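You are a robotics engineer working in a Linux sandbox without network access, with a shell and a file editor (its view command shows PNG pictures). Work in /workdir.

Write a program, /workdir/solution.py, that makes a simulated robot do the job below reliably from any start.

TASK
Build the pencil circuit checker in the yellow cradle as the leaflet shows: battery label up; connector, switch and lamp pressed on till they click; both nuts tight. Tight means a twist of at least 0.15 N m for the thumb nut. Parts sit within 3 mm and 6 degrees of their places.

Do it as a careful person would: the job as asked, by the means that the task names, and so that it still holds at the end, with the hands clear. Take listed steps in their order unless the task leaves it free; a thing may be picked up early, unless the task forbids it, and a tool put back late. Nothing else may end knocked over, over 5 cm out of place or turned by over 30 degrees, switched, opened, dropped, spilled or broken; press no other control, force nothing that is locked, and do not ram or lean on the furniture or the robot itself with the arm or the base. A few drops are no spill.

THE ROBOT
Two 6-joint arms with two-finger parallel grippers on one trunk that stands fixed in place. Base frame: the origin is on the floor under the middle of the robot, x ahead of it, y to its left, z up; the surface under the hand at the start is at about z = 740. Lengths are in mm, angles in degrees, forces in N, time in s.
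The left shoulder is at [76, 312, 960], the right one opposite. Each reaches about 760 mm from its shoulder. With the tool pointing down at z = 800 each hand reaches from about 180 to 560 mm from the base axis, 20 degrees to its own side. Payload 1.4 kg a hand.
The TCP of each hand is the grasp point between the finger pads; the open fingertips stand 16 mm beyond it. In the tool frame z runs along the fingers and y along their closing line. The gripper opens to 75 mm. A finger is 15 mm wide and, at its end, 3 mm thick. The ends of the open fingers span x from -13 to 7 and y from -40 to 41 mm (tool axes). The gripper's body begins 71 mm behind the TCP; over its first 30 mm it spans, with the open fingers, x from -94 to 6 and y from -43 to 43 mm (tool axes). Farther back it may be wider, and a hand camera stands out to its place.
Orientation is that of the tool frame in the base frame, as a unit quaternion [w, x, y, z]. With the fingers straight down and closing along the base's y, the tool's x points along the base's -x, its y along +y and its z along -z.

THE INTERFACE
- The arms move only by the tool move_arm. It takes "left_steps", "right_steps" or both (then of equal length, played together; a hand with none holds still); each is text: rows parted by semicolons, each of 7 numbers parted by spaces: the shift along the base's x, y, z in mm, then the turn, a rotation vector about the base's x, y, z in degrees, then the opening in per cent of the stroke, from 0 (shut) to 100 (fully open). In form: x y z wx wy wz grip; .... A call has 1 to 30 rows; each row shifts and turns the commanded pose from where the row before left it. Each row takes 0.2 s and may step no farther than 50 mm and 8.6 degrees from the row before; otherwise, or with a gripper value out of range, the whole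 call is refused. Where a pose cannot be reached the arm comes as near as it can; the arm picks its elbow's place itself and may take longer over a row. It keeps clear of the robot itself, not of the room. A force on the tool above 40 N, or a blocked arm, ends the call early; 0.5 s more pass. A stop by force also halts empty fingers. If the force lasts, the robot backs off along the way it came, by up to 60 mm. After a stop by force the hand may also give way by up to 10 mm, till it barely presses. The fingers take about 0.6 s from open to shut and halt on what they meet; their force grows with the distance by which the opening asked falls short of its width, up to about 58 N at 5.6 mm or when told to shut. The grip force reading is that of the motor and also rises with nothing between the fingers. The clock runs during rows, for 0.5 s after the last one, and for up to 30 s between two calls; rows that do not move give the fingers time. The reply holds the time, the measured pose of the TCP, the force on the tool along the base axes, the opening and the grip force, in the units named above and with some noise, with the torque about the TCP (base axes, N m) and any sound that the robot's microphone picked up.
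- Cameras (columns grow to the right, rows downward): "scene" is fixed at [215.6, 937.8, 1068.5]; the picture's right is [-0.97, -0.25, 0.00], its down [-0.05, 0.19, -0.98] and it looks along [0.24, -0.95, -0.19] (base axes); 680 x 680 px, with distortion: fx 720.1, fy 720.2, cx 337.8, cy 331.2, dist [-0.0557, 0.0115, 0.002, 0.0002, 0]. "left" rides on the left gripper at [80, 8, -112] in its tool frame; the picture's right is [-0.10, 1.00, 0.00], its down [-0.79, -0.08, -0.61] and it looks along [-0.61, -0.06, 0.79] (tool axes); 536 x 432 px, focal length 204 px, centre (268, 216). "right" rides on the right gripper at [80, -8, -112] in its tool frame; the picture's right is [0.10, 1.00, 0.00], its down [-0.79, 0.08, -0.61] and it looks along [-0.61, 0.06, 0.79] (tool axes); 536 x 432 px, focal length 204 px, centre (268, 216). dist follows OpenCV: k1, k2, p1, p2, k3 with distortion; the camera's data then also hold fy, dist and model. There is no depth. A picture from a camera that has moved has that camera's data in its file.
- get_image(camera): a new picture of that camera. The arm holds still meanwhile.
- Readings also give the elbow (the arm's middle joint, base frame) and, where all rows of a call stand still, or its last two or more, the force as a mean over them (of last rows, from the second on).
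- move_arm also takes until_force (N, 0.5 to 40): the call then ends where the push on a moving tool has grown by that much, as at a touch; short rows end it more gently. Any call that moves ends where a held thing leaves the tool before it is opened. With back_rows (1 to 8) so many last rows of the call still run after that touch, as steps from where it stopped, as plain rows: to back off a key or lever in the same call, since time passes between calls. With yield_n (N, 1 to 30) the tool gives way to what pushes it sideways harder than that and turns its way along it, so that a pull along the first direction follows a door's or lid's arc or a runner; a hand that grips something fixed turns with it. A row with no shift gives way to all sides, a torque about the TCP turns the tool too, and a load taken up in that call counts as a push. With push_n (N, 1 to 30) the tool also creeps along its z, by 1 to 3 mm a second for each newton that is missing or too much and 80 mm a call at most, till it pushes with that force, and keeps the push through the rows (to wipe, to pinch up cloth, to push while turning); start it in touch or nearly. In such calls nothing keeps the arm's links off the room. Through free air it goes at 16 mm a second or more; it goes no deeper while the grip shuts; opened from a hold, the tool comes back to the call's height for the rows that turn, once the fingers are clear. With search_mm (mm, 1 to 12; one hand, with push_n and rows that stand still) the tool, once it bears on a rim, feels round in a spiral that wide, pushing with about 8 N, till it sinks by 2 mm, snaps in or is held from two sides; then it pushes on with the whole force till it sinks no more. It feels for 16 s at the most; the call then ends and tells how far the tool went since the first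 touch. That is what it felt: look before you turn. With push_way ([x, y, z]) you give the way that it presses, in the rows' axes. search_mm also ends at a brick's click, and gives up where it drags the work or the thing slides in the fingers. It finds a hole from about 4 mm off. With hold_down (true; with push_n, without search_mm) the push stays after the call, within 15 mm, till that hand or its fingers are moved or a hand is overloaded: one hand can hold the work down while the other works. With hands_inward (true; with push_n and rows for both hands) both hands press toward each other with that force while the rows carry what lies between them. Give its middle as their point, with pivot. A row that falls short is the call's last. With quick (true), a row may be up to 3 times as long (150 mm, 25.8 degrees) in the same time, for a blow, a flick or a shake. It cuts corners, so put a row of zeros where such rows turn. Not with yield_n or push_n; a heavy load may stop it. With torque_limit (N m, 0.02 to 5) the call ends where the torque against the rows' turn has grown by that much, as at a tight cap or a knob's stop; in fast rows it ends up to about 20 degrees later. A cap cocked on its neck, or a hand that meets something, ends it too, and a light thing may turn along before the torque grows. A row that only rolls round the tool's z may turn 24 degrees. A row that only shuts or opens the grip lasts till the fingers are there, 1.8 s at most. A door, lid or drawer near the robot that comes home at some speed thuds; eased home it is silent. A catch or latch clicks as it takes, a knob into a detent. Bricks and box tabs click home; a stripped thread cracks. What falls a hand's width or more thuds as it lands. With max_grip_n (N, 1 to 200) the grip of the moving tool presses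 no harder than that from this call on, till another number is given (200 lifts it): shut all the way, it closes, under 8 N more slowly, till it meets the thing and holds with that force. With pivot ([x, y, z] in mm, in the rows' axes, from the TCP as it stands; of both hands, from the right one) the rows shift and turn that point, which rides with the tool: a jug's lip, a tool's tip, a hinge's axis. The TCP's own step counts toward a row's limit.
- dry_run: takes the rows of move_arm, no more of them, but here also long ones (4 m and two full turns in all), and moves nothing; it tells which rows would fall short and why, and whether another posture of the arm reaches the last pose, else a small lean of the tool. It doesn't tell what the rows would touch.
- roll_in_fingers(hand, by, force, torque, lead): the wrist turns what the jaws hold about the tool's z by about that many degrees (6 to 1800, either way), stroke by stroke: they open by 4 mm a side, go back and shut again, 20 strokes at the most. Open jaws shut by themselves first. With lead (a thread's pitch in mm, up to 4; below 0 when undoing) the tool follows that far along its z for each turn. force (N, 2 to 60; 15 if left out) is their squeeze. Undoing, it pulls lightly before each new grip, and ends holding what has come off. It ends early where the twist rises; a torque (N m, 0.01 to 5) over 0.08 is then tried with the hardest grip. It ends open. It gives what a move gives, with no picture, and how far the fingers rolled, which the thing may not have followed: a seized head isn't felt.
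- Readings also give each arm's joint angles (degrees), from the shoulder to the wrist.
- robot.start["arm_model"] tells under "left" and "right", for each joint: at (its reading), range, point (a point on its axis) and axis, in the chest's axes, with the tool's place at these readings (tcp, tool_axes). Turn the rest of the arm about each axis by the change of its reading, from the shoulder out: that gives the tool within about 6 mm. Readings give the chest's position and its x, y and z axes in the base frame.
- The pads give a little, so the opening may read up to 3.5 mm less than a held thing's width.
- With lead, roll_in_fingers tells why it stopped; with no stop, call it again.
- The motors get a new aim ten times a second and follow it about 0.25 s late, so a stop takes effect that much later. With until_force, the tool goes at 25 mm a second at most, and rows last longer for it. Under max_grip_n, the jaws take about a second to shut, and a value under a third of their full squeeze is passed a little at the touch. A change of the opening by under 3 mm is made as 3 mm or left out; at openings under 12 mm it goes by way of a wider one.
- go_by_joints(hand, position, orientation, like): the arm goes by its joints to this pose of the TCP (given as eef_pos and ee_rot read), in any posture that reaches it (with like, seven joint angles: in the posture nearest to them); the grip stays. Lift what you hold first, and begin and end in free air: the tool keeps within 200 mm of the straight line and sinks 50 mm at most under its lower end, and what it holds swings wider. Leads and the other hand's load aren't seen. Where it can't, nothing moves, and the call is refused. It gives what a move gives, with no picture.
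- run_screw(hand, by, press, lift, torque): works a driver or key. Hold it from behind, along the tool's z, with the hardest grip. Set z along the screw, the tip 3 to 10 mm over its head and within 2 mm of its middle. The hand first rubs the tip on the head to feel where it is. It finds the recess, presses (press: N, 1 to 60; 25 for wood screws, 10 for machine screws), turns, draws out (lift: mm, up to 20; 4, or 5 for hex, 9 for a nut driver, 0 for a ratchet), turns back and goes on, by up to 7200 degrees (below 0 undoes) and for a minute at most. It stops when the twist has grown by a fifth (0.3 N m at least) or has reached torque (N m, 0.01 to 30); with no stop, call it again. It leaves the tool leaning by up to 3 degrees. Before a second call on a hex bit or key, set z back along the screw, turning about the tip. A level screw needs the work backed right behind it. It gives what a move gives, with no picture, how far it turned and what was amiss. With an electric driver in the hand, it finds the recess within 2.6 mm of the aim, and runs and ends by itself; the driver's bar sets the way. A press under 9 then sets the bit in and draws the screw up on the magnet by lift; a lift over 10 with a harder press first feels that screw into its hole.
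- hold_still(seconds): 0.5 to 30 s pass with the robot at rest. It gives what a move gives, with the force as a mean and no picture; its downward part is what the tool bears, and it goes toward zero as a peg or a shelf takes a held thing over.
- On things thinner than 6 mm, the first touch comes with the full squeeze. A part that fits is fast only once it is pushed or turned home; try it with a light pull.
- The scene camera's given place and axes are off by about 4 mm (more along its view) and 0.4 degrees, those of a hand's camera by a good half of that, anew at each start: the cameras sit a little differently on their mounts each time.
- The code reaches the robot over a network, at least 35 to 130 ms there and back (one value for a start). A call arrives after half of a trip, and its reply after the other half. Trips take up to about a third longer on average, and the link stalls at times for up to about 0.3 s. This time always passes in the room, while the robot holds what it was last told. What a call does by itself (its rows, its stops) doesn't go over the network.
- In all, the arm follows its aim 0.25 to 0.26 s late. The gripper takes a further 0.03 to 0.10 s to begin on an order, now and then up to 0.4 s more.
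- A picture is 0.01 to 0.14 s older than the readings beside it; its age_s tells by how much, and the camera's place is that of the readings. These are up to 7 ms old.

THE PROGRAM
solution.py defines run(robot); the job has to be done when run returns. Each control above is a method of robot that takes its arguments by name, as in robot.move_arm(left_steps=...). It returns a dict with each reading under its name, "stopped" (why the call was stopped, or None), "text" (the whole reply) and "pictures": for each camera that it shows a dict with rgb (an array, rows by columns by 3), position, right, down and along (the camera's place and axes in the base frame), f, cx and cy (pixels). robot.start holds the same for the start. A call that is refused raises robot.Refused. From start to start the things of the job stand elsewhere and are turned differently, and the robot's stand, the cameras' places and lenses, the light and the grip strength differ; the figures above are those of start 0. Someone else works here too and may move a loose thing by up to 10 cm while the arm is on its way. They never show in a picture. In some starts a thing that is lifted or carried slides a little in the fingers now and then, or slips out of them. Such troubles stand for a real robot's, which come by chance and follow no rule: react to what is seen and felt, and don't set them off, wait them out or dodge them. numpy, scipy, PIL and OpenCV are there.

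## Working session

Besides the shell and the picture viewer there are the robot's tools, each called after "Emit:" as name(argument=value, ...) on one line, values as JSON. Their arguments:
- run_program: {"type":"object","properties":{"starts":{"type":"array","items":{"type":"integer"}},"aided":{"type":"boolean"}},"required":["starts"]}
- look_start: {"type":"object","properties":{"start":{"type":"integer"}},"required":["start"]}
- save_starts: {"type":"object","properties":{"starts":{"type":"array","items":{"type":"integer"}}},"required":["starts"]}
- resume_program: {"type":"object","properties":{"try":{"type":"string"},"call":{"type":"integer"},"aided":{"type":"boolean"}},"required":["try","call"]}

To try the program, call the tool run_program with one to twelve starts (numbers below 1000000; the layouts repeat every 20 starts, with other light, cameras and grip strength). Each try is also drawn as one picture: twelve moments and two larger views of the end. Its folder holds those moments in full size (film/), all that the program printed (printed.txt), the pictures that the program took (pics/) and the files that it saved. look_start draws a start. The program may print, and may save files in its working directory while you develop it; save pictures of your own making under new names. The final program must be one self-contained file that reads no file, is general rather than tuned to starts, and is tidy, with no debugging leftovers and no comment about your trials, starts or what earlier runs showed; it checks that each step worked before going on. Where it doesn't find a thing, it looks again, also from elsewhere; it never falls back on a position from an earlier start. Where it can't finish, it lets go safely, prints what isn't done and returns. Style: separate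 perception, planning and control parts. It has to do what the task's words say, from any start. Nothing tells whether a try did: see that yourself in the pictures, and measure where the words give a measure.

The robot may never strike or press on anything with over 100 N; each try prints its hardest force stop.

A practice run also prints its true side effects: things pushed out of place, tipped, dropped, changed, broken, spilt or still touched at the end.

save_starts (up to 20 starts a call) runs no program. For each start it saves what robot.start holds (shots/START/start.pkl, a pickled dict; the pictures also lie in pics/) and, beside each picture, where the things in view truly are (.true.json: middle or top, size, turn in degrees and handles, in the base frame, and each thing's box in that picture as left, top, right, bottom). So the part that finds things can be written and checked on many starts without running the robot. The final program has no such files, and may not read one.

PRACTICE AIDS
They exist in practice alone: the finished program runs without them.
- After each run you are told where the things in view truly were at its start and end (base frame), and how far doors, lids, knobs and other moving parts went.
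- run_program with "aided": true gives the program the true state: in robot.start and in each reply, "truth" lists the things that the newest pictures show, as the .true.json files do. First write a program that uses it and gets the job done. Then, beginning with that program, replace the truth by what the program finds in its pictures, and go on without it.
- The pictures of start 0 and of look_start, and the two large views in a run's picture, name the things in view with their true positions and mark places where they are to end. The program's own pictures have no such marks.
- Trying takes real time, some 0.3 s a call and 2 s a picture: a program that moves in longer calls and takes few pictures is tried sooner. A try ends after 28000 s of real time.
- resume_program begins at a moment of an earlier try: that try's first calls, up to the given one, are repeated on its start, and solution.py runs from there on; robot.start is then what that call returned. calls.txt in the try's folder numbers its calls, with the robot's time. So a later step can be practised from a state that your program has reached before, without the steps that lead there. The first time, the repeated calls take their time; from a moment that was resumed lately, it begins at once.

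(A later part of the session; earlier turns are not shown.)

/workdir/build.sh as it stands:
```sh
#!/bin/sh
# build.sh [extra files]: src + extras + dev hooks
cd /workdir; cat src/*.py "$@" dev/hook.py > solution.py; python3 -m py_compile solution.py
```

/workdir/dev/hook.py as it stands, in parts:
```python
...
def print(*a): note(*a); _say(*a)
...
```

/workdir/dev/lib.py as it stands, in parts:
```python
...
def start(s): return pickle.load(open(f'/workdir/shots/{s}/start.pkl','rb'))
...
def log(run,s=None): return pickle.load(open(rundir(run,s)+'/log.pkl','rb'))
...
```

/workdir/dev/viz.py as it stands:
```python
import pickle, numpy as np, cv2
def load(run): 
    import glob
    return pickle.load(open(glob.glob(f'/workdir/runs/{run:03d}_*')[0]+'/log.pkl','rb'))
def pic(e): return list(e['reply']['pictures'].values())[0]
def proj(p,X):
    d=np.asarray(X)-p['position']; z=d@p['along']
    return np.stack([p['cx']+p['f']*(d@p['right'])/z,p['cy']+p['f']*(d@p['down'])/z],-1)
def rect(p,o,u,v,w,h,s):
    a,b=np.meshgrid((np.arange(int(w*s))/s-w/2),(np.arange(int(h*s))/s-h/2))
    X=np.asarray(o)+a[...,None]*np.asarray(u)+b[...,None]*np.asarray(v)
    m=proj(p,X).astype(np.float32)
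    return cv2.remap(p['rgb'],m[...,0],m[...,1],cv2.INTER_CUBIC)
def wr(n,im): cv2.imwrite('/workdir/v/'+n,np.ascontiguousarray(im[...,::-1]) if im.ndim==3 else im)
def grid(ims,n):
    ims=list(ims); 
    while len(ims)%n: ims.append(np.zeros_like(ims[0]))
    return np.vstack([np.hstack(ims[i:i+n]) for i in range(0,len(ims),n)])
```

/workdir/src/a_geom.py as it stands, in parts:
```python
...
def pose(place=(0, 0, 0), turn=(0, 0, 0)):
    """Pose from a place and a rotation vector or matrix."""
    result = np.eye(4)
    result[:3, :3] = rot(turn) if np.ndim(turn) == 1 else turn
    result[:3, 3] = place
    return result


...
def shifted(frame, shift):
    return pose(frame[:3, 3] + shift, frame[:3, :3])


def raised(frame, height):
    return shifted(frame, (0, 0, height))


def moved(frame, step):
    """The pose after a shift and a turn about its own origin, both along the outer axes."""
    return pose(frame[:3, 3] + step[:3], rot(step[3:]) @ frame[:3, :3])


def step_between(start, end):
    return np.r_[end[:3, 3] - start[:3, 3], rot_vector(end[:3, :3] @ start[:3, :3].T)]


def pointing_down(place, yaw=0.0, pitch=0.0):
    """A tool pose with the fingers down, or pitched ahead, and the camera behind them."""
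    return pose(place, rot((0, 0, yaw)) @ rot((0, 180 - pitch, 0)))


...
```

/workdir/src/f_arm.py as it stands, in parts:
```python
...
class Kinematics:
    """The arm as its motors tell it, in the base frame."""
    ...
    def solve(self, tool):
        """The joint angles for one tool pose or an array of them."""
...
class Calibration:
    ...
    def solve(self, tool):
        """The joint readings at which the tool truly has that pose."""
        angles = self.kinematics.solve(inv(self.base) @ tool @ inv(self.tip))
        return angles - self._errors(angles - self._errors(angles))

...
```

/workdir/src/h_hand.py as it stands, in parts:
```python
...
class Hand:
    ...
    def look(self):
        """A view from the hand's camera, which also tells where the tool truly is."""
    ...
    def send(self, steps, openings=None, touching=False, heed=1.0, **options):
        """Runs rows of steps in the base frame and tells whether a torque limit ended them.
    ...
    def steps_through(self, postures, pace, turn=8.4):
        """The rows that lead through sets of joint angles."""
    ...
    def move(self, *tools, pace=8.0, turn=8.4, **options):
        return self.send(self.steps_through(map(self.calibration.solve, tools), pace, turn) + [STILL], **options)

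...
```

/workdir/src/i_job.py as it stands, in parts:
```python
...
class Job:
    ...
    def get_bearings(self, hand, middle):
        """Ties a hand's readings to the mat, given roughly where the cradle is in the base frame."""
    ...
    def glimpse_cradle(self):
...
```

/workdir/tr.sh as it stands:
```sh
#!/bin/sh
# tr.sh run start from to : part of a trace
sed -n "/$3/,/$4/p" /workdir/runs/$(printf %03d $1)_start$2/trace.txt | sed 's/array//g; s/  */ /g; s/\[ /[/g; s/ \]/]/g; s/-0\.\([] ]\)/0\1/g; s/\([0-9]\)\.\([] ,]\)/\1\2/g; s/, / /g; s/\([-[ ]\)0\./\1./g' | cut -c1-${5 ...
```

Emit:
run_program(starts=[0,9,12,7], aided=true)

```text
start 0: the program ran to its end; ended at 4434 s after 3887 calls; force stops 0; side effects: none; picture: runs/014_start0/film.png
truly, at the start (base frame, mm): kit battery middle [574.0, 310.0, 761.0], turned -90.0 degrees; probe pencil middle [523.0, 230.0, 769.0], turned 0.0 degrees; probe pencil middle [523.0, 180.0, 769.0], turned 0.0 degrees; clamp bar middle [608.0, 148.0, 756.0], turned -160.0 degrees; clamp bar middle [571.0, -27.0, 756.0], turned 120.0 degrees; battery connector middle [475.0, 310.0, 759.0], turned -90.0 degrees; thumb nut middle [379.0, -13.0, 759.0], turned -135.0 degrees; thumb nut middle [390.0, -134.0, 759.0], turned 63.0 degrees; plug-in switch middle [441.0, -254.0, 765.0], turned 122.0 degrees; plug-in lamp middle [572.0, -270.0, 767.0], turned -27.0 degrees; grey school sock middle [412.0, 614.0, 748.0], its own corners (two of the hem, then the upper outer ends) [[447.0, 756.0, 749.0], [346.0, 620.0, 749.0], [422.0, 462.0, 750.0], [471.0, 490.0, 751.0]], the middle of its top edge [416.0, 642.0, 745.0], 100% lying open; checker cradle middle [503.0, 55.0, 773.0], turned -90.0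 degrees; sock tray middle [450.0, 613.0, 746.0], turned -90.0 degrees; green work board middle [525.0, 55.0, 755.0], turned -90.0 degrees; grey school sock middle [496.0, 614.0, 748.0], its own corners (two of the hem, then the upper outer ends) [[531.0, 756.0, 749.0], [430.0, 620.0, 749.0], [506.0, 462.0, 750.0], [555.0, 490.0, 751.0]], the middle of its top edge [500.0, 642.0, 745.0], 100% lying open
truly, at the end (base frame, mm): kit battery middle [582.0, 19.0, 769.0], turned -68.0 degrees; probe pencil middle [500.0, 228.0, 769.0], turned 175.0 degrees; probe pencil middle [500.0, 177.0, 769.0], turned 174.0 degrees; clamp bar middle [609.0, 51.0, 767.0], turned -80.0 degrees; clamp bar middle [519.0, -1.0, 768.0], turned 113.0 degrees; battery connector middle [505.0, 311.0, 759.0], turned -92.0 degrees; thumb nut middle [351.0, -16.0, 759.0], turned -135.0 degrees; thumb nut middle [363.0, -137.0, 759.0], turned 64.0 degrees; plug-in switch middle [434.0, -236.0, 760.0], turned -1.0 degrees; plug-in lamp middle [450.0, -160.0, 762.0], turned -61.0 degrees; grey school sock middle [412.0, 614.0, 748.0], its own corners (two of the hem, then the upper outer ends) [[447.0, 756.0, 749.0], [346.0, 620.0, 749.0], [422.0, 462.0, 750.0], [471.0, 490.0, 751.0]], the middle of its top edge [416.0, 642.0, 745.0], 100% lying open; sock tray middle [450.0, 613.0, 746.0], turned -90.0 degrees; grey school sock middle [496.0, 614.0, 748.0], its own corners (two of the hem, then the upper outer ends) [[531.0, 756.0, 749.0], [430.0, 620.0, 749.0], [506.0, 462.0, 750.0], [555.0, 490.0, 751.0]], the middle of its top edge [500.0, 642.0, 745.0], 100% lying open
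connector: the connector does not go in
connector: the connector does not go in
connector: no hand can take the connector
connector: no hand can take the connector
connector: no hand can take the connector
connector: no hand can take the connector
GAVE UP connector
right pencil: the pencil does not go in
right pencil: the pencil does not go in
right pencil: the fingers missed the pencil
right pencil: the fingers missed the pencil
right pencil: the pencil does not go in
right pencil: the pencil does not go in
GAVE UP right pencil
left pencil: the pencil does not go in
the pencil does not go in
left pencil: stopped in row 6 (left hand): the held thing left the tool; the commanded pose is now the measured one
left pencil: stopped in row 6 (left hand): the held thing left the tool; the commanded pose is now the measured one
left pencil: the fingers missed the pencil
left pencil: the fingers missed the pencil
left pencil: stopped in row 6 (left hand): the held thing left the tool; the commanded pose is now the measured one
GAVE UP left pencil
near clamp bar: the fingers missed the clamp bar
far thumb nut: no hand can take the thumb nut
far thumb nut: no hand can take the thumb nut
far thumb nut: no hand can take the thumb nut
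far thumb nut: no hand can take the thumb nut
far thumb nut: no hand can take the thumb nut
far thumb nut: no hand can take the thumb nut
GAVE UP far thumb nut
far thumb nut: left hand out of reach, approached as far as the arm can
far thumb nut: left hand out of reach, approached as far as the arm can
near thumb nut: no hand can take the thumb nut
near thumb nut: no hand can take the thumb nut
near thumb nut: no hand can take the thumb nut
near thumb nut: no hand can take the thumb nut
near thumb nut: no hand can take the thumb nut
near thumb nut: no hand can take the thumb nut
GAVE UP near thumb nut
switch: the switch is not where it was
GAVE UP switch
lamp: the lamp does not click home
the lamp does not go in
lamp: the lamp does not click home
lamp: the lamp does not click home
lamp: the lamp does not click home
lamp: the lamp does not click home
GAVE UP lamp

start 9: the program crashed; ended at 398 s after 301 calls; force stops 1, the hardest at 40 N; side effects: none; picture: runs/014_start9/film.png
truly, at the start (base frame, mm): kit battery middle [424.0, 260.0, 761.0], turned -90.0 degrees; probe pencil middle [373.0, 180.0, 769.0], turned -4.0 degrees; probe pencil middle [373.0, 130.0, 769.0], turned -4.0 degrees; clamp bar middle [206.0, 44.0, 747.0], turned -89.0 degrees; clamp bar middle [497.0, 10.0, 756.0], turned 13.0 degrees; battery connector middle [325.0, 260.0, 759.0], turned -90.0 degrees; thumb nut middle [450.0, 74.0, 759.0], turned -32.0 degrees; thumb nut middle [279.0, -161.0, 759.0], turned -164.0 degrees; plug-in switch middle [310.0, -223.0, 765.0], turned -70.0 degrees; plug-in lamp middle [312.0, -297.0, 767.0], turned -153.0 degrees; checker cradle middle [353.0, 5.0, 773.0], turned -90.0 degrees; green work board middle [375.0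, 5.0, 755.0], turned -90.0 degrees; circuit checker leaflet middle [671.0, -4.0, 873.0], turned -90.0 degrees
truly, at the end (base frame, mm): kit battery middle [316.0, 5.0, 766.0], turned -90.0 degrees; probe pencil middle [382.0, 77.0, 767.0], turned 152.0 degrees; probe pencil middle [320.0, 130.0, 769.0], turned 6.0 degrees; clamp bar middle [164.0, 45.0, 747.0], turned -91.0 degrees; clamp bar middle [444.0, 274.0, 756.0], turned -16.0 degrees; battery connector middle [346.0, 5.0, 766.0], turned -90.0 degrees; thumb nut middle [397.0, 72.0, 759.0], turned -33.0 degrees; thumb nut middle [223.0, -161.0, 759.0], turned -165.0 degrees; plug-in switch middle [269.0, -218.0, 760.0], turned -71.0 degrees; plug-in lamp middle [256.0, -297.0, 767.0], turned -153.0 degrees; green work board middle [318.0, 4.0, 755.0], turned -91.0 degrees; checker cradle middle [296.0, 5.0, 773.0], turned -91.0 degrees; grey school sock middle [262.0, 564.0, 748.0], its own corners (two of the hem, then the upper outer ends) [[297.0, 705.0, 749.0], [196.0, 570.0, 749.0], [272.0, 412.0, 750.0], [321.0, 440.0, 751.0]], the middle of its top edge [267.0, 592.0, 745.0], 100% lying open; sock tray middle [300.0, 563.0, 746.0], turned -90.0 degrees; grey school sock middle [346.0, 564.0, 748.0], its own corners (two of the hem, then the upper outer ends) [[381.0, 705.0, 749.0], [280.0, 570.0, 749.0], [356.0, 412.0, 750.0], [405.0, 440.0, 751.0]], the middle of its top edge [351.0, 592.0, 745.0], 100% lying open; circuit checker leaflet middle [671.0, -4.0, 873.0], turned -90.0 degrees
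right pencil: the clamp bar is not where it was
right pencil: the fingers missed the pencil
right pencil: stopped in row 6 (left hand): the force on the tool passed its limit at 40 N (the readings are from after the stop); the commanded pose is now the measured one
right pencil: the fingers missed the pencil
right pencil: stopped in row 4 (left hand): the held thing left the tool; the commanded pose is now the measured one
right pencil: the pencil does not go in
right hand out of reach, approached as far as the arm can
Traceback (most recent call last):
  File "solution.py", line 1729, in persist
    if action(step) is not False:
       ~~~~~~^^^^^^
  File "solution.py", line 1707, in advance
    self.fit(step, transfer)
    ~~~~~~~~^^^^^^^^^^^^^^^^
  File "solution.py", line 1611, in fit
    self.insert(hand, seat, start, entry)
    ~~~~~~~~~~~^^^^^^^^^^^^^^^^^^^^^^^^^^
  File "solution.py", line 1579, in insert
    raise Trouble(f"the {hand.held.kind.name} does not go in")
<run_path>.Trouble: the pencil does not go in

During handling of the above exception, another exception occurred:

Traceback (most recent call last):
  File "solution.py", line 1788, in run
    try: _run(_Robot(robot))
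         ~~~~^^^^^^^^^^^^^^^
  File "solution.py", line 1747, in run
    Job(robot).build()
    ~~~~~~~~~~~~~~~~^^
  File "solution.py", line 1740, in build
    self.persist(self.advance, step)
    ~~~~~~~~~~~~^^^^^^^^^^^^^^^^^^^^
  File "solution.py", line 1733, in persist
    self.recover()
    ~~~~~~~~~~~~^^
  File "solution.py", line 1721, in recover
    self.let_go(hand)
    ~~~~~~~~~~~^^^^^^
  File "solution.py", line 1603, in let_go
    hand.move(raised(hand.tool, 30))
    ~~~~~~~~~^^^^^^^^^^^^^^^^^^^^^^^
  File "solution.py", line 1300, in move
    return self.send(self.steps_through(map(self.calibration.solve, tools), pace, turn) + [STILL], **options)
           ~~~~~~~~~^^^^^^^^^^^^^^^^^^^^^^^^^^^^^^^^^^^^^^^^^^^^^^^^^^^^^^^^^^^^^^^^^^^^^^^^^^^^^^^^^^^^^^^^^
  File "solution.py", line 1286, in send
    raise Trouble(stopped)
<run_path>.Trouble: right hand out of reach, approached as far as the arm can

start 12: the program crashed; ended at 897 s after 586 calls; force stops 1, the hardest at 40 N; side effects: none; picture: runs/014_start12/film.png
truly, at the start (base frame, mm): kit battery middle [374.0, 310.0, 761.0], turned -90.0 degrees; probe pencil middle [323.0, 230.0, 769.0], turned 0.0 degrees; probe pencil middle [323.0, 180.0, 769.0], turned 0.0 degrees; clamp bar middle [371.0, 131.0, 756.0], turned 15.0 degrees; clamp bar middle [426.0, 60.0, 756.0], turned -95.0 degrees; battery connector middle [275.0, 310.0, 759.0], turned -90.0 degrees; thumb nut middle [219.0, -81.0, 759.0], turned 22.0 degrees; thumb nut middle [344.0, -106.0, 759.0], turned -15.0 degrees; plug-in switch middle [428.0, -210.0, 765.0], turned 131.0 degrees; plug-in lamp middle [471.0, -188.0, 767.0], turned -150.0 degrees; checker cradle middle [303.0, 55.0, 773.0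], turned -90.0 degrees; green work board middle [325.0, 55.0, 755.0], turned -90.0 degrees; circuit checker leaflet middle [636.0, 21.0, 873.0], turned -94.0 degrees; pink wiping cloth middle [476.0, 558.0, 766.0], its own corners [[511.0, 470.0, 753.0], [499.0, 541.0, 745.0], [441.0, 681.0, 786.0], [514.0, 499.0, 777.0]], 24% lying open
truly, at the end (base frame, mm): kit battery middle [266.0, 57.0, 766.0], turned -90.0 degrees; probe pencil middle [394.0, 88.0, 759.0], turned -90.0 degrees; probe pencil middle [272.0, 182.0, 769.0], turned 176.0 degrees; clamp bar middle [366.0, 58.0, 756.0], turned -149.0 degrees; clamp bar middle [390.0, 52.0, 756.0], turned -144.0 degrees; battery connector middle [296.0, 57.0, 766.0], turned -90.0 degrees; thumb nut middle [290.0, -104.0, 759.0], turned -14.0 degrees; plug-in switch middle [386.0, -198.0, 760.0], turned 131.0 degrees; plug-in lamp middle [512.0, -143.0, 750.0], turned 116.0 degrees; green work board middle [267.0, 57.0, 755.0], turned -90.0 degrees; checker cradle middle [246.0, 57.0, 773.0], turned -89.0 degrees; circuit checker leaflet middle [636.0, 21.0, 873.0], turned -94.0 degrees; shirt tub middle [540.0, -555.0, 775.0], turned 0.0 degrees; orange t-shirt middle [559.0, -541.0, 779.0], its own corners (two of the hem, then the upper outer ends) [[619.0, -517.0, 745.0], [568.0, -564.0, 745.0], [451.0, -531.0, 745.0], [534.0, -502.0, 745.0]], the middle of its top edge [543.0, -519.0, 820.0], 17% lying open
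right pencil: the clamp bar is not where it was
right pencil: stopped in row 6 (left hand): the force on the tool passed its limit at 40 N (the readings are from after the stop); the commanded pose is now the measured one
right pencil: the fingers missed the pencil
right pencil: stopped in row 4 (left hand): the held thing left the tool; the commanded pose is now the measured one
right pencil: the pencil does not go in
right pencil: the fingers missed the pencil
GAVE UP right pencil
near clamp bar: no hand can take the clamp bar
near clamp bar: no hand can take the clamp bar
near clamp bar: no hand can take the clamp bar
near clamp bar: no hand can take the clamp bar
near clamp bar: no hand can take the clamp bar
near clamp bar: no hand can take the clamp bar
GAVE UP near clamp bar
far thumb nut: the thumb nut is not where it was
far thumb nut: no hand can take the thumb nut
far thumb nut: no hand can take the thumb nut
far thumb nut: no hand can take the thumb nut
far thumb nut: no hand can take the thumb nut
far thumb nut: no hand can take the thumb nut
GAVE UP far thumb nut
near thumb nut: no hand can take the thumb nut
near thumb nut: no hand can take the thumb nut
near thumb nut: no hand can take the thumb nut
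near thumb nut: no hand can take the thumb nut
near thumb nut: no hand can take the thumb nut
near thumb nut: no hand can take the thumb nut
GAVE UP near thumb nut
Traceback (most recent call last):
  File "solution.py", line 1788, in run
    try: _run(_Robot(robot))
         ~~~~^^^^^^^^^^^^^^^
  File "solution.py", line 1747, in run
    Job(robot).build()
    ~~~~~~~~~~~~~~~~^^
  File "solution.py", line 1742, in build
    self.persist(self.tighten, step)
    ~~~~~~~~~~~~^^^^^^^^^^^^^^^^^^^^
  File "solution.py", line 1729, in persist
    if action(step) is not False:
       ~~~~~~^^^^^^
  File "solution.py", line 1753, in _t
    return _tighten(self,step)
  File "solution.py", line 1646, in tighten
    hand, grip, yaws = self.planner.strokes(nut)
    ^^^^^^^^^^^^^^^^
TypeError: cannot unpack non-iterable NoneType object

start 7: the program ran to its end; ended at 3243 s after 2587 calls; force stops 1, the hardest at 40 N; side effects: none; picture: runs/014_start7/film.png
truly, at the start (base frame, mm): kit battery middle [474.0, 210.0, 761.0], turned -90.0 degrees; probe pencil middle [423.0, 130.0, 769.0], turned -2.0 degrees; probe pencil middle [423.0, 80.0, 769.0], turned -2.0 degrees; clamp bar middle [529.0, 82.0, 756.0], turned -173.0 degrees; clamp bar middle [380.0, -163.0, 756.0], turned -48.0 degrees; battery connector middle [375.0, 210.0, 759.0], turned -90.0 degrees; thumb nut middle [555.0, -65.0, 759.0], turned 61.0 degrees; thumb nut middle [392.0, -223.0, 759.0], turned 175.0 degrees; plug-in switch middle [355.0, -322.0, 765.0], turned 156.0 degrees; plug-in lamp middle [448.0, -347.0, 767.0], turned -78.0 degrees; grey school sock middle [312.0, 514.0, 748.0], its own corners (two of the hem, then the upper outer ends) [[347.0, 656.0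, 749.0], [246.0, 520.0, 749.0], [322.0, 362.0, 750.0], [371.0, 390.0, 751.0]], the middle of its top edge [316.0, 542.0, 745.0], 100% lying open; sock tray middle [350.0, 513.0, 746.0], turned -90.0 degrees; checker cradle middle [404.0, -45.0, 773.0], turned -90.0 degrees; grey school sock middle [396.0, 514.0, 748.0], its own corners (two of the hem, then the upper outer ends) [[431.0, 656.0, 749.0], [330.0, 520.0, 749.0], [406.0, 362.0, 750.0], [455.0, 390.0, 751.0]], the middle of its top edge [400.0, 542.0, 745.0], 100% lying open; green work board middle [425.0, -45.0, 755.0], turned -90.0 degrees; pink wiping cloth middle [576.0, 459.0, 766.0], its own corners [[610.0, 371.0, 753.0], [599.0, 441.0, 745.0], [541.0, 581.0, 786.0], [614.0, 399.0, 777.0]], 24% lying open
truly, at the end (base frame, mm): kit battery middle [307.0, -49.0, 769.0], turned -92.0 degrees; probe pencil middle [394.0, -39.0, 769.0], turned 178.0 degrees; probe pencil middle [378.0, 75.0, 769.0], turned -1.0 degrees; clamp bar middle [492.0, 72.0, 756.0], turned -175.0 degrees; clamp bar middle [480.0, -53.0, 756.0], turned -118.0 degrees; battery connector middle [336.0, -50.0, 767.0], turned -92.0 degrees; thumb nut middle [350.0, -142.0, 762.0], turned 95.0 degrees; thumb nut middle [478.0, -55.0, 768.0], turned 19.0 degrees; plug-in switch middle [373.0, -161.0, 760.0], turned -151.0 degrees; plug-in lamp middle [492.0, -303.0, 760.0], turned 85.0 degrees; grey school sock middle [312.0, 514.0, 748.0], its own corners (two of the hem, then the upper outer ends) [[347.0, 656.0, 749.0], [246.0, 520.0, 749.0], [322.0, 362.0, 750.0], [371.0, 390.0, 751.0]], the middle of its top edge [316.0, 542.0, 745.0], 100% lying open; sock tray middle [350.0, 513.0, 746.0], turned -90.0 degrees; grey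 school sock middle [396.0, 514.0, 748.0], its own corners (two of the hem, then the upper outer ends) [[431.0, 656.0, 749.0], [330.0, 520.0, 749.0], [406.0, 362.0, 750.0], [455.0, 390.0, 751.0]], the middle of its top edge [400.0, 542.0, 745.0], 100% lying open; pink wiping cloth middle [576.0, 459.0, 766.0], its own corners [[610.0, 371.0, 753.0], [599.0, 441.0, 745.0], [541.0, 581.0, 786.0], [614.0, 399.0, 777.0]], 24% lying open; washing tray middle [595.0, 513.0, 757.0], turned -90.0 degrees; blue wiping cloth middle [595.0, 600.0, 762.0], its own corners [[638.0, 583.0, 745.0], [582.0, 510.0, 746.0], [580.0, 638.0, 775.0], [653.0, 687.0, 757.0]], 24% lying open
battery: stopped in row 3 (left hand): the held thing left the tool; the commanded pose is now the measured one
battery: the battery is not where it was
battery: right hand out of reach, approached as far as the arm can
battery: the battery is not where it was
battery: the battery is not where it was
battery: the battery is not where it was
GAVE UP battery
connector: the connector does not go in
connector: the connector does not click home
connector: the connector is not where it was
connector: the connector is not where it was
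connector: the connector is not where it was
connector: left hand out of reach, approached as far as the arm can
GAVE UP connector
right pencil: the thumb nut is not where it was
right pencil: the pencil does not go in
the pencil does not go in
right pencil: the pencil does not go in
the pencil does not go in
right pencil: the pencil is not where it was
right pencil: the pencil is not where it was
right pencil: the fingers missed the pencil
GAVE UP right pencil
left pencil: the pencil does not go in
the pencil does not go in
left pencil: the pencil is not where it was
left pencil: the pencil is not where it was
far clamp bar: stopped in row 2 (left hand): the force on the tool passed its limit at 40 N (the readings are from after the stop); the commanded pose is now the measured one
far clamp bar: the clamp bar is not where it was
far clamp bar: the clamp bar is not where it was
near clamp bar: the clamp bar is not where it was
near clamp bar: the clamp bar is not where it was
near clamp bar: the clamp bar is not where it was
near clamp bar: the clamp bar is not where it was
near clamp bar: the clamp bar is not where it was
near clamp bar: the clamp bar is not where it was
GAVE UP near clamp bar
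near thumb nut: the thumb nut is not where it was
switch: the switch is not where it was
switch: the fingers missed the switch
switch: the switch does not go in
GAVE UP switch
GAVE UP lamp
```

```bash
cd /workdir; ./tr.sh 14 9 "STEP connector" "STEP right" 150 | sed -n '/gripped/,$p' | grep -v "look" | head -60
```

```text
 gripped [.92 .02 -.41 -.16 .01 -.84] .46 moved [-.04 .37 .59]
 #83 t=130/215 l 22 [79.2 -255.8 37.4 -.3 .4 -1.2] g18 F [.1 .9 .6] T [.01 .01 -.02] w 24.9 54.3 
 watch [31.31 .29 44.16] in hand [0 -.04 -.28 -.07 .01 .21] .40
 seat [-3.03 .17 13.7] .19 .45
 #85 t=132/218 l 6 [-1.2 -.3 -12.1 .2 0 .7] g18 F [1.1 -.6 -.1] T [-.02 .02 .02] w 24.9 53.9 
 watch [28.65 -1.2 30.6] in hand [0 .04 -.04 -.12 -.55 .36] .45
 seat [-3.01 .2 13.7] .12 .48
 line up [1.53 1.47 1.57 -.46 .1 -.24]
 #87 t=134/222 l 6 [1.6 1.6 1.3 -.3 .1 -.2] g18 F [.2 -.2 .5] T [-.02 .0 .01] w 24.9 54.2 
 watch [28.95 .87 30.63] in hand [0 .08 -.02 -.09 -.42 .29] .44
 seat [-3.01 .2 13.7] .21 .43
 line up [1.24 -.52 1.56 -.42 .36 -.07]
 #89 t=136/225 l 6 [.6 -.2 .8 -.2 .3 0] g18 F [-.9 .0 .0] T [.01 -.01 -.01] w 24.9 54.0 
 watch [30.32 .55 32.16] in hand [0 .04 -.05 -.11 -.53 .34] .44
 seat [-3.02 .19 13.7] .28 .47
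 line up [-.14 -.2 0 .13 .23 -.12]
 #91 t=137/228 l 3 [0 -.2 -5 0 .2 -.1] g18 F [.9 -1.4 .1] T [.04 .04 .03] w 24.9 54.0 
 watch [30.9 .65 28.71] in hand [0 .04 .01 -.09 -.67 .26] .44
 lowered 13.6 [-.71 -.29 -1.38 .24 .55 -.17] 1.5
 #93 t=138/230 l 3 [-.3 -.3 -4.8 .1 .4 -.2] g18 F [-1.8 .9 .3] T [.01 .0 .01] w 24.9 54.3 
 watch [30.78 .59 23.31] in hand [0 .05 .19 -.03 -.94 .02] .41
 lowered 8.8 [-.59 -.23 -.73 .11 .31 .06] .8
 #95 t=140/233 l 3 [-.1 -.2 -4.9 0 .4 0] g18 F [-.3 .4 1.4] T [-.01 .01 .01] w 24.9 53.8 
 watch [31.58 -.57 18.28] in hand [0 .02 -.07 -.1 -.11 .36] .39
 lowered 3.9 [-1.4 .92 -.75 .11 .1 -.04] .8
 #97 t=141/236 l 3 [-.6 .3 -4.9 .1 .1 -.1] g18 F [-.2 .0 .1] T [-.01 -.03 -.02] w 24.9 54.5 
 watch [30.82 0 13.77] in hand [0 -.04 -.17 -.08 -.37 .25] .32
 lowered -1.0 [-.64 .3 -1.19 -.02 .01 -.12] 1.2
 #99 t=143/240 l 5 [-13.3 -.1 1 0 2.1 -.4] g18 F [3.07 -.72 2.1] T [.03 -.03 .01] w 24.9 54.1 
 press 3 [-1.54 .59 1.08 .33 -.23 .06]
 #101 t=144/245 l 5 [-10.9 .5 .9 .4 2.2 -.3] g18 F [4.29 1.05 .16] T [.02 -.03 .01] w 24.9 53.6 
 press 6 [-1.43 1.64 .21 .33 .2 .27]
 #103 t=146/249 l 5 [-10.8 1.2 .9 .4 2.5 -.1] g18 F [5.02 2.32 .44] T [-.01 -.11 .04] w 24.9 53.6 
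 press 9 [-1.33 1.67 .46 .27 .16 .21]
 #105 t=148/254 l 5 [-10.6 1.3 1.4 .4 2.5 -.1] g18 F [10.48 .76 2.44] T [.03 -.11 .04] w 24.9 53.8 
 press 12 [-1.2 1.65 .88 .15 .39 .29]
 #107 t=149/259 l 5 [-10.5 1.4 2.2 .3 2.6 0] g18 F [7.43 1.0 -.15] T [.0 -.18 .02] w 24.9 54.1 
 press 15 [-1.08 .77 .22 -.18 -2.14 .14]
 #109 t=151/264 l 5 [-10.7 1.1 .8 .1 1.1 -.2] g18 F [8.18 1.01 .47] T [.03 -.21 .03] w 24.9 53.8 
 press 18 [-1.13 .69 .6 -.13 -2.25 .24]
 #111 t=153/269 l 5 [-10.7 1.3 1 .1 1.1 -.2] g18 F [9.31 -1.42 1.42] T [.02 -.17 .02] w 24.9 54.1 
 press 21 [48.88 .46 .83 .12 -4.85 0]
 #113 t=154/274 l 5 [-10.8 1.6 -.8 .2 -.5 -.6] g18 F [9.39 -1.16 2.3] T [-.03 -.18 .02] w 24.9 54.0 
 press 24 [49.01 .47 .9 .34 -4.37 .53]
 #115 t=156/278 l 5 [-10.5 1.8 -.9 .4 -.3 -.4] g18 F [11.39 .12 3.7] T [-.06 -.12 .08] w 24.9 53.7 {'heard': 'snap'}
 press 27 [49.89 .54 .65 .54 -2.61 .53]
 #117 t=158/284 l 5 [-10.1 1.7 .3 .6 .7 -.2] g18 F [8.89 .09 1.74] T [-.04 -.27 .11] w 24.9 53.9 
 #119 t=160/290 l 9 [56.6 -12.6 -5.7 -3.1 -14.2 2.3] g18 F [-2.0 1.1 -.6] T [-.06 .01 -.02] w 24.9 53.7 
 watch [-20.86 .54 13.24] in hand [0 .23 -.12 -.07 -.62 .27] .34
 #121 t=163/295 l 5 [0 0 0 0 0 0] g30 F [-.91 .31 .63] T [.0 .01 -.01] w 30.2 .1 
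 #122 t=164/297 l 5 [-2.1 -.6 30.2 -.3 .8 -.2] g30 F [.1 -.4 -.7] T [-.02 .01 .01] w 30.2 .1 
 FITTED connector [-48.38 1.32 0 0 0 2.66] .47 .23
STEP right pencil
```

```bash
cd /workdir && ./tr.sh 14 0 "STEP battery" "does not go in" 120 | grep -E "STEP|gripped|lowered|CAUGHT|FITTED|line up|press" | head -50; ./tr.sh 14 7 "STEP battery" "STEP connector" 150 | grep -E "STEP|gripped|found|battery|recheck|stopped" | head -30
```

```text
STEP battery
 gripped [.36 -.15 -1.15 .31 0 .85] .58 moved [.1 .73 -1.15]
 line up [-.23 .2 -.93 -.17 .23 -.79]
 lowered 7.3 [-.42 -.69 -.19 -.34 .03 -.17] .3
 lowered 3.2 [.27 -.7 -1.65 .09 -.48 .02] 1.9
 lowered -1.0 [.2 -.65 -5.65 .13 -.43 .16] 5.9
 CAUGHT at 4.9
 line up [.88 -.15 3.06 -.15 -.36 -.11]
 line up [.54 -1.07 1.25 -.15 .02 .12]
 line up [-1.39 -.12 -1.69 .01 .29 .09]
 line up [.91 -.45 2.58 -.23 -.5 .18]
 line up [-.93 1.22 -2.86 -.13 .3 0]
 lowered 3.2 [.71 -.53 .6 -.01 .08 -.1] -.6
 lowered -1.0 [-.65 .07 -1.81 0 -.03 .07] 1.8
 FITTED battery [.45 -.4 0 0 0 -.03] .59 .59
STEP connector
 gripped [.5 -.07 -.64 .24 -.21 .88] .53 moved [-.17 -.21 -1.19]
 line up [.61 2.19 .32 -.24 .38 -.41]
 line up [-.58 -.65 -.67 -.12 .01 -.4]
 line up [-.24 -.47 1.32 .02 -.15 -.06]
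 lowered 13.6 [.55 -.96 -.25 .01 -.27 -.11] .3
 lowered 8.8 [-.24 -.75 -.94 .09 -.35 -.02] 1.0
 lowered 3.9 [-1.2 -.42 -.14 .19 -.3 .11] .2
 lowered -1.0 [-1.47 -.93 .73 .19 .63 .17] -.6
 CAUGHT at .0
 line up [.3 .6 -1.62 -.02 -.42 -.25]
 line up [.59 -.51 2.67 -.06 .25 .3]
 line up [1.06 -.57 .61 .04 -.54 .13]
 line up [-.7 .31 .65 .15 -.22 -.03]
 line up [.77 -.33 1.62 -.08 -.2 -.02]
 lowered -1.0 [.33 -.16 -1.35 .01 -.17 -.06] 1.4
 press 3 [-1.46 -.2 .25 .38 -.03 .13]
 press 6 [-.96 .31 -.93 -.04 -.04 .46]
 press 9 [-1.04 .53 -.02 -.07 .01 .52]
 press 12 [-.75 .72 -.72 -.26 -.05 .56]
 press 15 [-.9 .76 -.14 -.21 .18 .56]
 press 18 [-.88 .79 .03 -.26 .04 .59]
 press 21 [-.73 .84 .27 -.3 -.98 .59]
 press 24 [-.7 .87 .41 -.19 -1.34 .61]
 press 27 [49.25 .94 .95 -.07 -2.61 .66]
 press 30 [49.26 1.02 1.03 .04 -2.69 .78]
 press 33 [49.16 1.08 .79 .11 -1.08 .8]
 line up [-.38 -1.94 -9.36 .13 4.78 -.41]
 line up [-7.45 1.44 -5.04 1.27 4 -.37]
 line up [-7.23 1.25 -4.96 1.02 3.91 -.26]
 line up [-6.04 .38 -4.21 .76 2.65 -.32]
 line up [-5.84 .24 -4.14 .94 2.84 -.21]
 lowered 13.6 [-5.84 .33 -8.95 .8 2.52 .25] 9.3
 CAUGHT at 22.9
 line up [16.82 -5.04 9.43 -.5 -2.15 .56]
STEP battery
 plan battery True 19.8 ('left' 'open 39/26' ([-3.68 0  13.72]) 'pick z,x' ([.26 0  -.97]) ([-.97 .01 -.26]) 'put' ([-2.5 0  13.7]) ([0 0 1]) ([.26 0 
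 recheck [-.22 .32 .33] .41 1.12 5042
 recheck [-.05 -.07 -.28] .44 1.08 5550
 recheck [.1 -.22 -.2] .42 1.02 6024
 gripped [-1.21 -.24 -.31 -.26 .05 .19] .43 moved [.89 .68 .12]
 #56 t=101/175 l 5 [.5 .3 30.4 -.4 0 0] g30 F [-.4 .8 -.4] T [.0 -.03 .02] w 30.2 .1 {'stopped': 'stopped in row 3 (left hand): the held thing left th
battery: stopped in row 3 (left hand): the held thing left the tool; the commanded pose is now the measured one
 found battery 1.10 [-219.75 -218.14 13.6] [-1 0 0] 25
 plan battery True 54.0 ('right' 'open 39/26' ([-12.52 0  12.52]) 'pick z,x' ([-.64 -.3  -.71]) ([-.64 -.3  .71]) 'put' ([-2.44 .06 13.7]) ([0 0 1]) (
 recheck [-.11 .55 -4.44] .10 .74 974
battery: the battery is not where it was
 found battery .84 [-232.72 -288.66 -3.25] [0 0 -1] -90
 found battery 1.16 [-220.3 -223.95 13.6] [-1 0 0] -166
 plan battery True inf None
 plan battery False 72.4 ('right' 'open 30/17' ([-12.59 1.66 .03]) 'pick z,x' ([-.03 .13 -.99]) ([.25 -.96 -.13]) 'put' ([-110  -210  25.6]) ([-1 0 0]
battery: right hand out of reach approached as far as the arm can
 plan battery True inf None
 plan battery False 72.4 ('right' 'open 30/17' ([-12.59 1.66 .03]) 'pick z,x' ([-.03 .13 -.99]) ([.25 -.96 -.13]) 'put' ([-110  -210  25.6]) ([-1 0 0]
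 recheck [.27 1.17 -2.67] .13 .27 1746
battery: the battery is not where it was
 found battery .85 [-232.68 -285.97 -3.25] [0 0 -1] -90
 found battery 1.14 [-219.86 -222.58 13.6] [-1 0 0] -159
 plan battery True inf None
 plan battery False 73.4 ('right' 'open 30/17' ([-12.59 1.66 .03]) 'pick z,x' ([-.05 .12 -.99]) ([-.35 .93 .13]) 'put' ([-110  -210  25.6]) ([-1 0 0])
 recheck [.35 .16 2.67] .07 -.77 1653
battery: the battery is not where it was
 found battery .82 [-233.24 -288.78 -3.25] [0 0 -1] -90
 found battery 1.15 [-220.05 -224.77 13.6] [-1 0 0] -163
 plan battery True inf None
```

```bash
cd /workdir && cat > dev/u6.py <<'E'
exec(open('/workdir/dev/lib.py').read())
def rd(rep,side):
    return pose(rep[side+'_eef_pos'],Rotation.from_quat(np.roll(rep[side+'_ee_rot'],-1)).as_matrix())
run,s,side,a,b=int(sys.argv[1]),int(sys.argv[2]),sys.argv[3],int(sys.argv[4]),int(sys.argv[5])
L=log(run,s); st=start(s%20); K=Kinematics(st,side); cmd=rd(st,side); q=K.solve(cmd)
for e in L:
    if e['kind']=='move' and e['side']==side and e['n']<=b:
        rows=np.array([[float(x) for x in r.split()] for r in e['kw'][side+'_steps'].split(';')])
        qs=[q]
        for r in rows: cmd=moved(cmd,r[:6]); q=K.solve(cmd); qs.append(q)
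        R=rd(e['reply'],side); qr=K.solve(R)
        if e['n']>=a: print(e['n'],len(rows),step_between(cmd,R)[:3].round(1),'q-cmd',(qr-q),'from',(qs[1 if len(rows)==6 else 0]-q).round(1))
E
python3 dev/u6.py 14 0 left 40 125 | sed 's/  */ /g' | awk '$2==6||$2==3'
```

```text
49 6 [-0.4 -0.1 2.2] q-cmd [ 0.09 -0.34 0.14 0.18 0.32 0.58] from [ 0.6 -0.4 -0.6 1. 1. 1. ]
51 3 [-0.3 -0.1 1.9] q-cmd [ 0.2 -0.26 0.05 0.2 0.65 0.45] from [ 0.1 -0.3 -0.5 0.8 0.3 0.6]
53 3 [-0.4 1. 3.2] q-cmd [-0.07 -0.05 -0.69 1.13 0.11 0.38] from [-0. -0.1 -0.8 1.1 0. 0.1]
55 3 [-0.7 0.5 6.3] q-cmd [-0.04 -0.14 -1.26 1.9 -0.06 0.12] from [-0.1 -0.1 -0.8 1.1 -0.2 -0. ]
57 3 [-0.7 -0.7 -0.3] q-cmd [ 0.04 0.17 -0.28 0.31 -0.16 0.16] from [ 0. 0.6 1. -1.7 -0.1 -0. ]
58 6 [-0.9 0.4 -0.7] q-cmd [ 0.02 -0.06 0.26 -0.01 0.16 0.56] from [ 0.6 -0.5 -0.5 1. 1. 1. ]
60 6 [-1.2 1.1 -0.9] q-cmd [ 0.06 -0.27 0.71 -0.31 0.4 0.27] from [ 0.6 -0.4 -0.6 1. 1. 1. ]
62 6 [0. 0.8 0.5] q-cmd [ 0. -0.31 0.49 -0.28 0.33 0.31] from [ 0.6 -0.4 -0.6 1. 1. 1. ]
64 6 [-1.1 1. -1.7] q-cmd [ 0.02 0.34 -0.31 0.5 0.21 0.08] from [ 0.6 -0.4 -0.6 1. 1. 1. ]
66 6 [-0.3 0. 0.9] q-cmd [ 0.18 0.03 -0.3 0.43 0.59 0.31] from [ 0.6 -0.4 -0.6 1. 1. 1. ]
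70 3 [0. 0.3 1.8] q-cmd [ 0.05 -0.02 -0.4 0.58 0.32 0.27] from [-0. -0.5 -0.1 0.5 0. 0. ]
79 3 [-0.5 0.1 0.8] q-cmd [-0.04 -0.18 0.07 0.14 -0.07 -0.05] from [ 0.1 -2.2 -0.9 3. -0.2 -0.4]
85 6 [-0.5 -0.5 1. ] q-cmd [ 0.17 -0.22 0.22 -0.03 0.42 0.44] from [ 0.6 -0.4 -0.7 1.1 1. 1. ]
87 6 [ 0. -0.2 1.7] q-cmd [ 0.12 -0.03 -0.34 0.44 0.45 0.42] from [ 0.6 -0.4 -0.7 1. 1. 1. ]
89 6 [-0.2 0.2 0.4] q-cmd [ 0.05 -0.13 0.16 -0.01 0.31 0.44] from [ 0.6 -0.4 -0.7 1. 1. 1. ]
91 3 [-0.8 0.4 1. ] q-cmd [ 0.04 -0.25 0.22 0.15 0.24 0.46] from [-0.1 -0.1 -0.7 0.9 -0.1 -0. ]
93 3 [-0.5 0.2 1.7] q-cmd [ 0.04 -0.15 -0.13 0.41 0.16 0.23] from [-0.1 -0.3 -0.6 1. -0.1 0.1]
95 3 [ 0.2 -0.7 0.8] q-cmd [ 0.04 0.38 -0.97 0.84 0. 0.17] from [-0.1 -0. -1.2 1.5 -0.3 0.1]
97 3 [ 1. -0.3 0.6] q-cmd [-0.06 0.11 -0.33 0.11 -0.09 0.2 ] from [-0.1 0. -1.3 1.5 -0.3 -0. ]
100 6 [ 0.3 -0.6 2.4] q-cmd [ 0.13 -0. -0.55 0.6 0.4 0.5 ] from [ 0.6 -0.5 -0.5 1. 1. 1. ]
102 6 [-0.5 0.2 -0.2] q-cmd [ 0.1 -0.36 0.79 -0.58 0.38 0.34] from [ 0.6 -0.5 -0.4 1. 1. 1. ]
104 6 [-1.5 0.4 0.5] q-cmd [ 0.09 -0.47 0.79 -0.26 0.27 0.34] from [ 0.6 -0.5 -0.5 1. 1. 1. ]
106 6 [-0.2 -0.2 0.2] q-cmd [ 0.09 -0.23 0.45 -0.34 0.3 0.37] from [ 0.6 -0.5 -0.4 1. 1. 1. ]
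108 6 [-1.4 0.6 -1.2] q-cmd [ 0.08 -0.24 0.72 -0.34 0.33 0.43] from [ 0.6 -0.5 -0.5 1. 1. 1. ]
```

```bash
cd /workdir && cat > dev/exp_strat.py <<'E'

def run(robot):
    job=Job(robot); mid=job.glimpse_cradle(); far=mid[0]>450; hand=job.hands[0 if far else 1]
    job.get_bearings(hand,mid); rng=np.random.default_rng(1)
    T0=pointing_down((0,0,75),0,23*far); OUT={}
    SIDE=np.array([.7,0,0,0,1,1])
    def dither(T,heed):
        q=hand.calibration.solve(T); up=hand.calibration.solve(raised(T,8))-q
        hand.send(hand.steps_through([q+u*up+s*SIDE for u,s in ((1,1),(1,-.75),(1,.6),(1,-.48),(.8,.38),(.6,-.3),(.4,.22),(.2,-.1),(0,0),(0,0))],20),heed=heed)
    def bob(T,heed): hand.move(raised(T,8),T,pace=3,heed=heed)
    for i in range(9):
        for name,fn in (('approach',hand.approach),('dither',dither),('bob',bob)):
            T=moved(T0,np.r_[rng.uniform(-15,15,2),0,0,0,rng.uniform(-5,5)])
            hand.move(shifted(T,(*rng.uniform(-30,30,2),25)),raised(T,25),raised(T,12),pace=30); hand.look(); row=[]
            for k in range(2):
                fn(raised(T,2.5),.5 if k else .8); hand.look(); row.append(step_between(hand.tool,raised(T,2.5)))
            for lv in (-2,-6.5):
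                hand.move(raised(T,lv),pace=3,touching=True); hand.look(); row.append(step_between(hand.tool,raised(T,lv)))
            OUT.setdefault(name,[]).append(row)
    import pickle; pickle.dump(OUT,open('strat.pkl','wb'))
E
./build.sh dev/exp_strat.py
```

```text
(no output)
```

Emit:
run_program(starts=[19,0], aided=true)

```text
start 19: the program ran to its end; ended at 258 s after 275 calls; force stops 0; side effects: none; picture: runs/015_start19/film.png
truly, at the start (base frame, mm): kit battery middle [424.0, 210.0, 761.0], turned -90.0 degrees; probe pencil middle [373.0, 130.0, 769.0], turned -4.0 degrees; probe pencil middle [373.0, 80.0, 769.0], turned -4.0 degrees; clamp bar middle [250.0, -178.0, 756.0], turned -11.0 degrees; clamp bar middle [507.0, -166.0, 756.0], turned -123.0 degrees; battery connector middle [325.0, 210.0, 759.0], turned -90.0 degrees; thumb nut middle [494.0, 51.0, 759.0], turned -80.0 degrees; thumb nut middle [327.0, -207.0, 759.0], turned 47.0 degrees; plug-in switch middle [276.0, -363.0, 765.0], turned 100.0 degrees; plug-in lamp middle [266.0, -270.0, 767.0], turned 10.0 degrees; checker cradle middle [353.0, -45.0, 773.0], turned -90.0 degrees; green work board middle [375.0, -45.0, 755.0], turned -90.0 degrees; circuit checker leaflet middle [688.0, -63.0, 873.0], turned -101.0 degrees
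truly, at the end (base frame, mm): kit battery middle [424.0, 210.0, 761.0], turned -90.0 degrees; probe pencil middle [373.0, 130.0, 769.0], turned -4.0 degrees; probe pencil middle [373.0, 80.0, 769.0], turned -4.0 degrees; clamp bar middle [250.0, -178.0, 756.0], turned -11.0 degrees; clamp bar middle [507.0, -166.0, 756.0], turned -123.0 degrees; battery connector middle [325.0, 210.0, 759.0], turned -90.0 degrees; thumb nut middle [494.0, 51.0, 759.0], turned -80.0 degrees; thumb nut middle [327.0, -207.0, 759.0], turned 47.0 degrees; plug-in switch middle [276.0, -363.0, 765.0], turned 100.0 degrees; plug-in lamp middle [266.0, -270.0, 767.0], turned 10.0 degrees; checker cradle middle [353.0, -45.0, 773.0], turned -90.0 degrees; green work board middle [375.0, -45.0, 755.0], turned -90.0 degrees; grey school sock middle [262.0, 514.0, 748.0], its own corners (two of the hem, then the upper outer ends) [[297.0, 655.0, 749.0], [196.0, 520.0, 749.0], [272.0, 362.0, 750.0], [321.0, 390.0, 751.0]], the middle of its top edge [267.0, 542.0, 745.0], 100% lying open; sock tray middle [300.0, 513.0, 746.0], turned -90.0 degrees; grey school sock middle [346.0, 514.0, 748.0], its own corners (two of the hem, then the upper outer ends) [[381.0, 655.0, 749.0], [280.0, 520.0, 749.0], [356.0, 362.0, 750.0], [405.0, 390.0, 751.0]], the middle of its top edge [351.0, 542.0, 745.0], 100% lying open; circuit checker leaflet middle [688.0, -63.0, 873.0], turned -101.0 degrees

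start 0: the program ran to its end; ended at 244 s after 275 calls; force stops 0; side effects: none; picture: runs/015_start0/film.png
truly, at the start (base frame, mm): kit battery middle [574.0, 310.0, 761.0], turned -90.0 degrees; probe pencil middle [523.0, 230.0, 769.0], turned 0.0 degrees; probe pencil middle [523.0, 180.0, 769.0], turned 0.0 degrees; clamp bar middle [608.0, 148.0, 756.0], turned -160.0 degrees; clamp bar middle [571.0, -27.0, 756.0], turned 120.0 degrees; battery connector middle [475.0, 310.0, 759.0], turned -90.0 degrees; thumb nut middle [379.0, -13.0, 759.0], turned -135.0 degrees; thumb nut middle [390.0, -134.0, 759.0], turned 63.0 degrees; plug-in switch middle [441.0, -254.0, 765.0], turned 122.0 degrees; plug-in lamp middle [572.0, -270.0, 767.0], turned -27.0 degrees; grey school sock middle [412.0, 614.0, 748.0], its own corners (two of the hem, then the upper outer ends) [[447.0, 756.0, 749.0], [346.0, 620.0, 749.0], [422.0, 462.0, 750.0], [471.0, 490.0, 751.0]], the middle of its top edge [416.0, 642.0, 745.0], 100% lying open; checker cradle middle [503.0, 55.0, 773.0], turned -90.0 degrees; sock tray middle [450.0, 613.0, 746.0], turned -90.0 degrees; green work board middle [525.0, 55.0, 755.0], turned -90.0 degrees; grey school sock middle [496.0, 614.0, 748.0], its own corners (two of the hem, then the upper outer ends) [[531.0, 756.0, 749.0], [430.0, 620.0, 749.0], [506.0, 462.0, 750.0], [555.0, 490.0, 751.0]], the middle of its top edge [500.0, 642.0, 745.0], 100% lying open
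truly, at the end (base frame, mm): kit battery middle [574.0, 310.0, 761.0], turned -90.0 degrees; probe pencil middle [523.0, 230.0, 769.0], turned 0.0 degrees; probe pencil middle [523.0, 180.0, 769.0], turned 0.0 degrees; clamp bar middle [608.0, 148.0, 756.0], turned -160.0 degrees; clamp bar middle [571.0, -27.0, 756.0], turned 120.0 degrees; battery connector middle [475.0, 310.0, 759.0], turned -90.0 degrees; thumb nut middle [379.0, -13.0, 759.0], turned -135.0 degrees; thumb nut middle [390.0, -134.0, 759.0], turned 63.0 degrees; plug-in switch middle [441.0, -254.0, 765.0], turned 122.0 degrees; plug-in lamp middle [572.0, -270.0, 767.0], turned -27.0 degrees; checker cradle middle [503.0, 55.0, 773.0], turned -90.0 degrees; green work board middle [525.0, 55.0, 755.0], turned -90.0 degrees; circuit checker leaflet middle [837.0, 40.0, 873.0], turned -85.0 degrees
```

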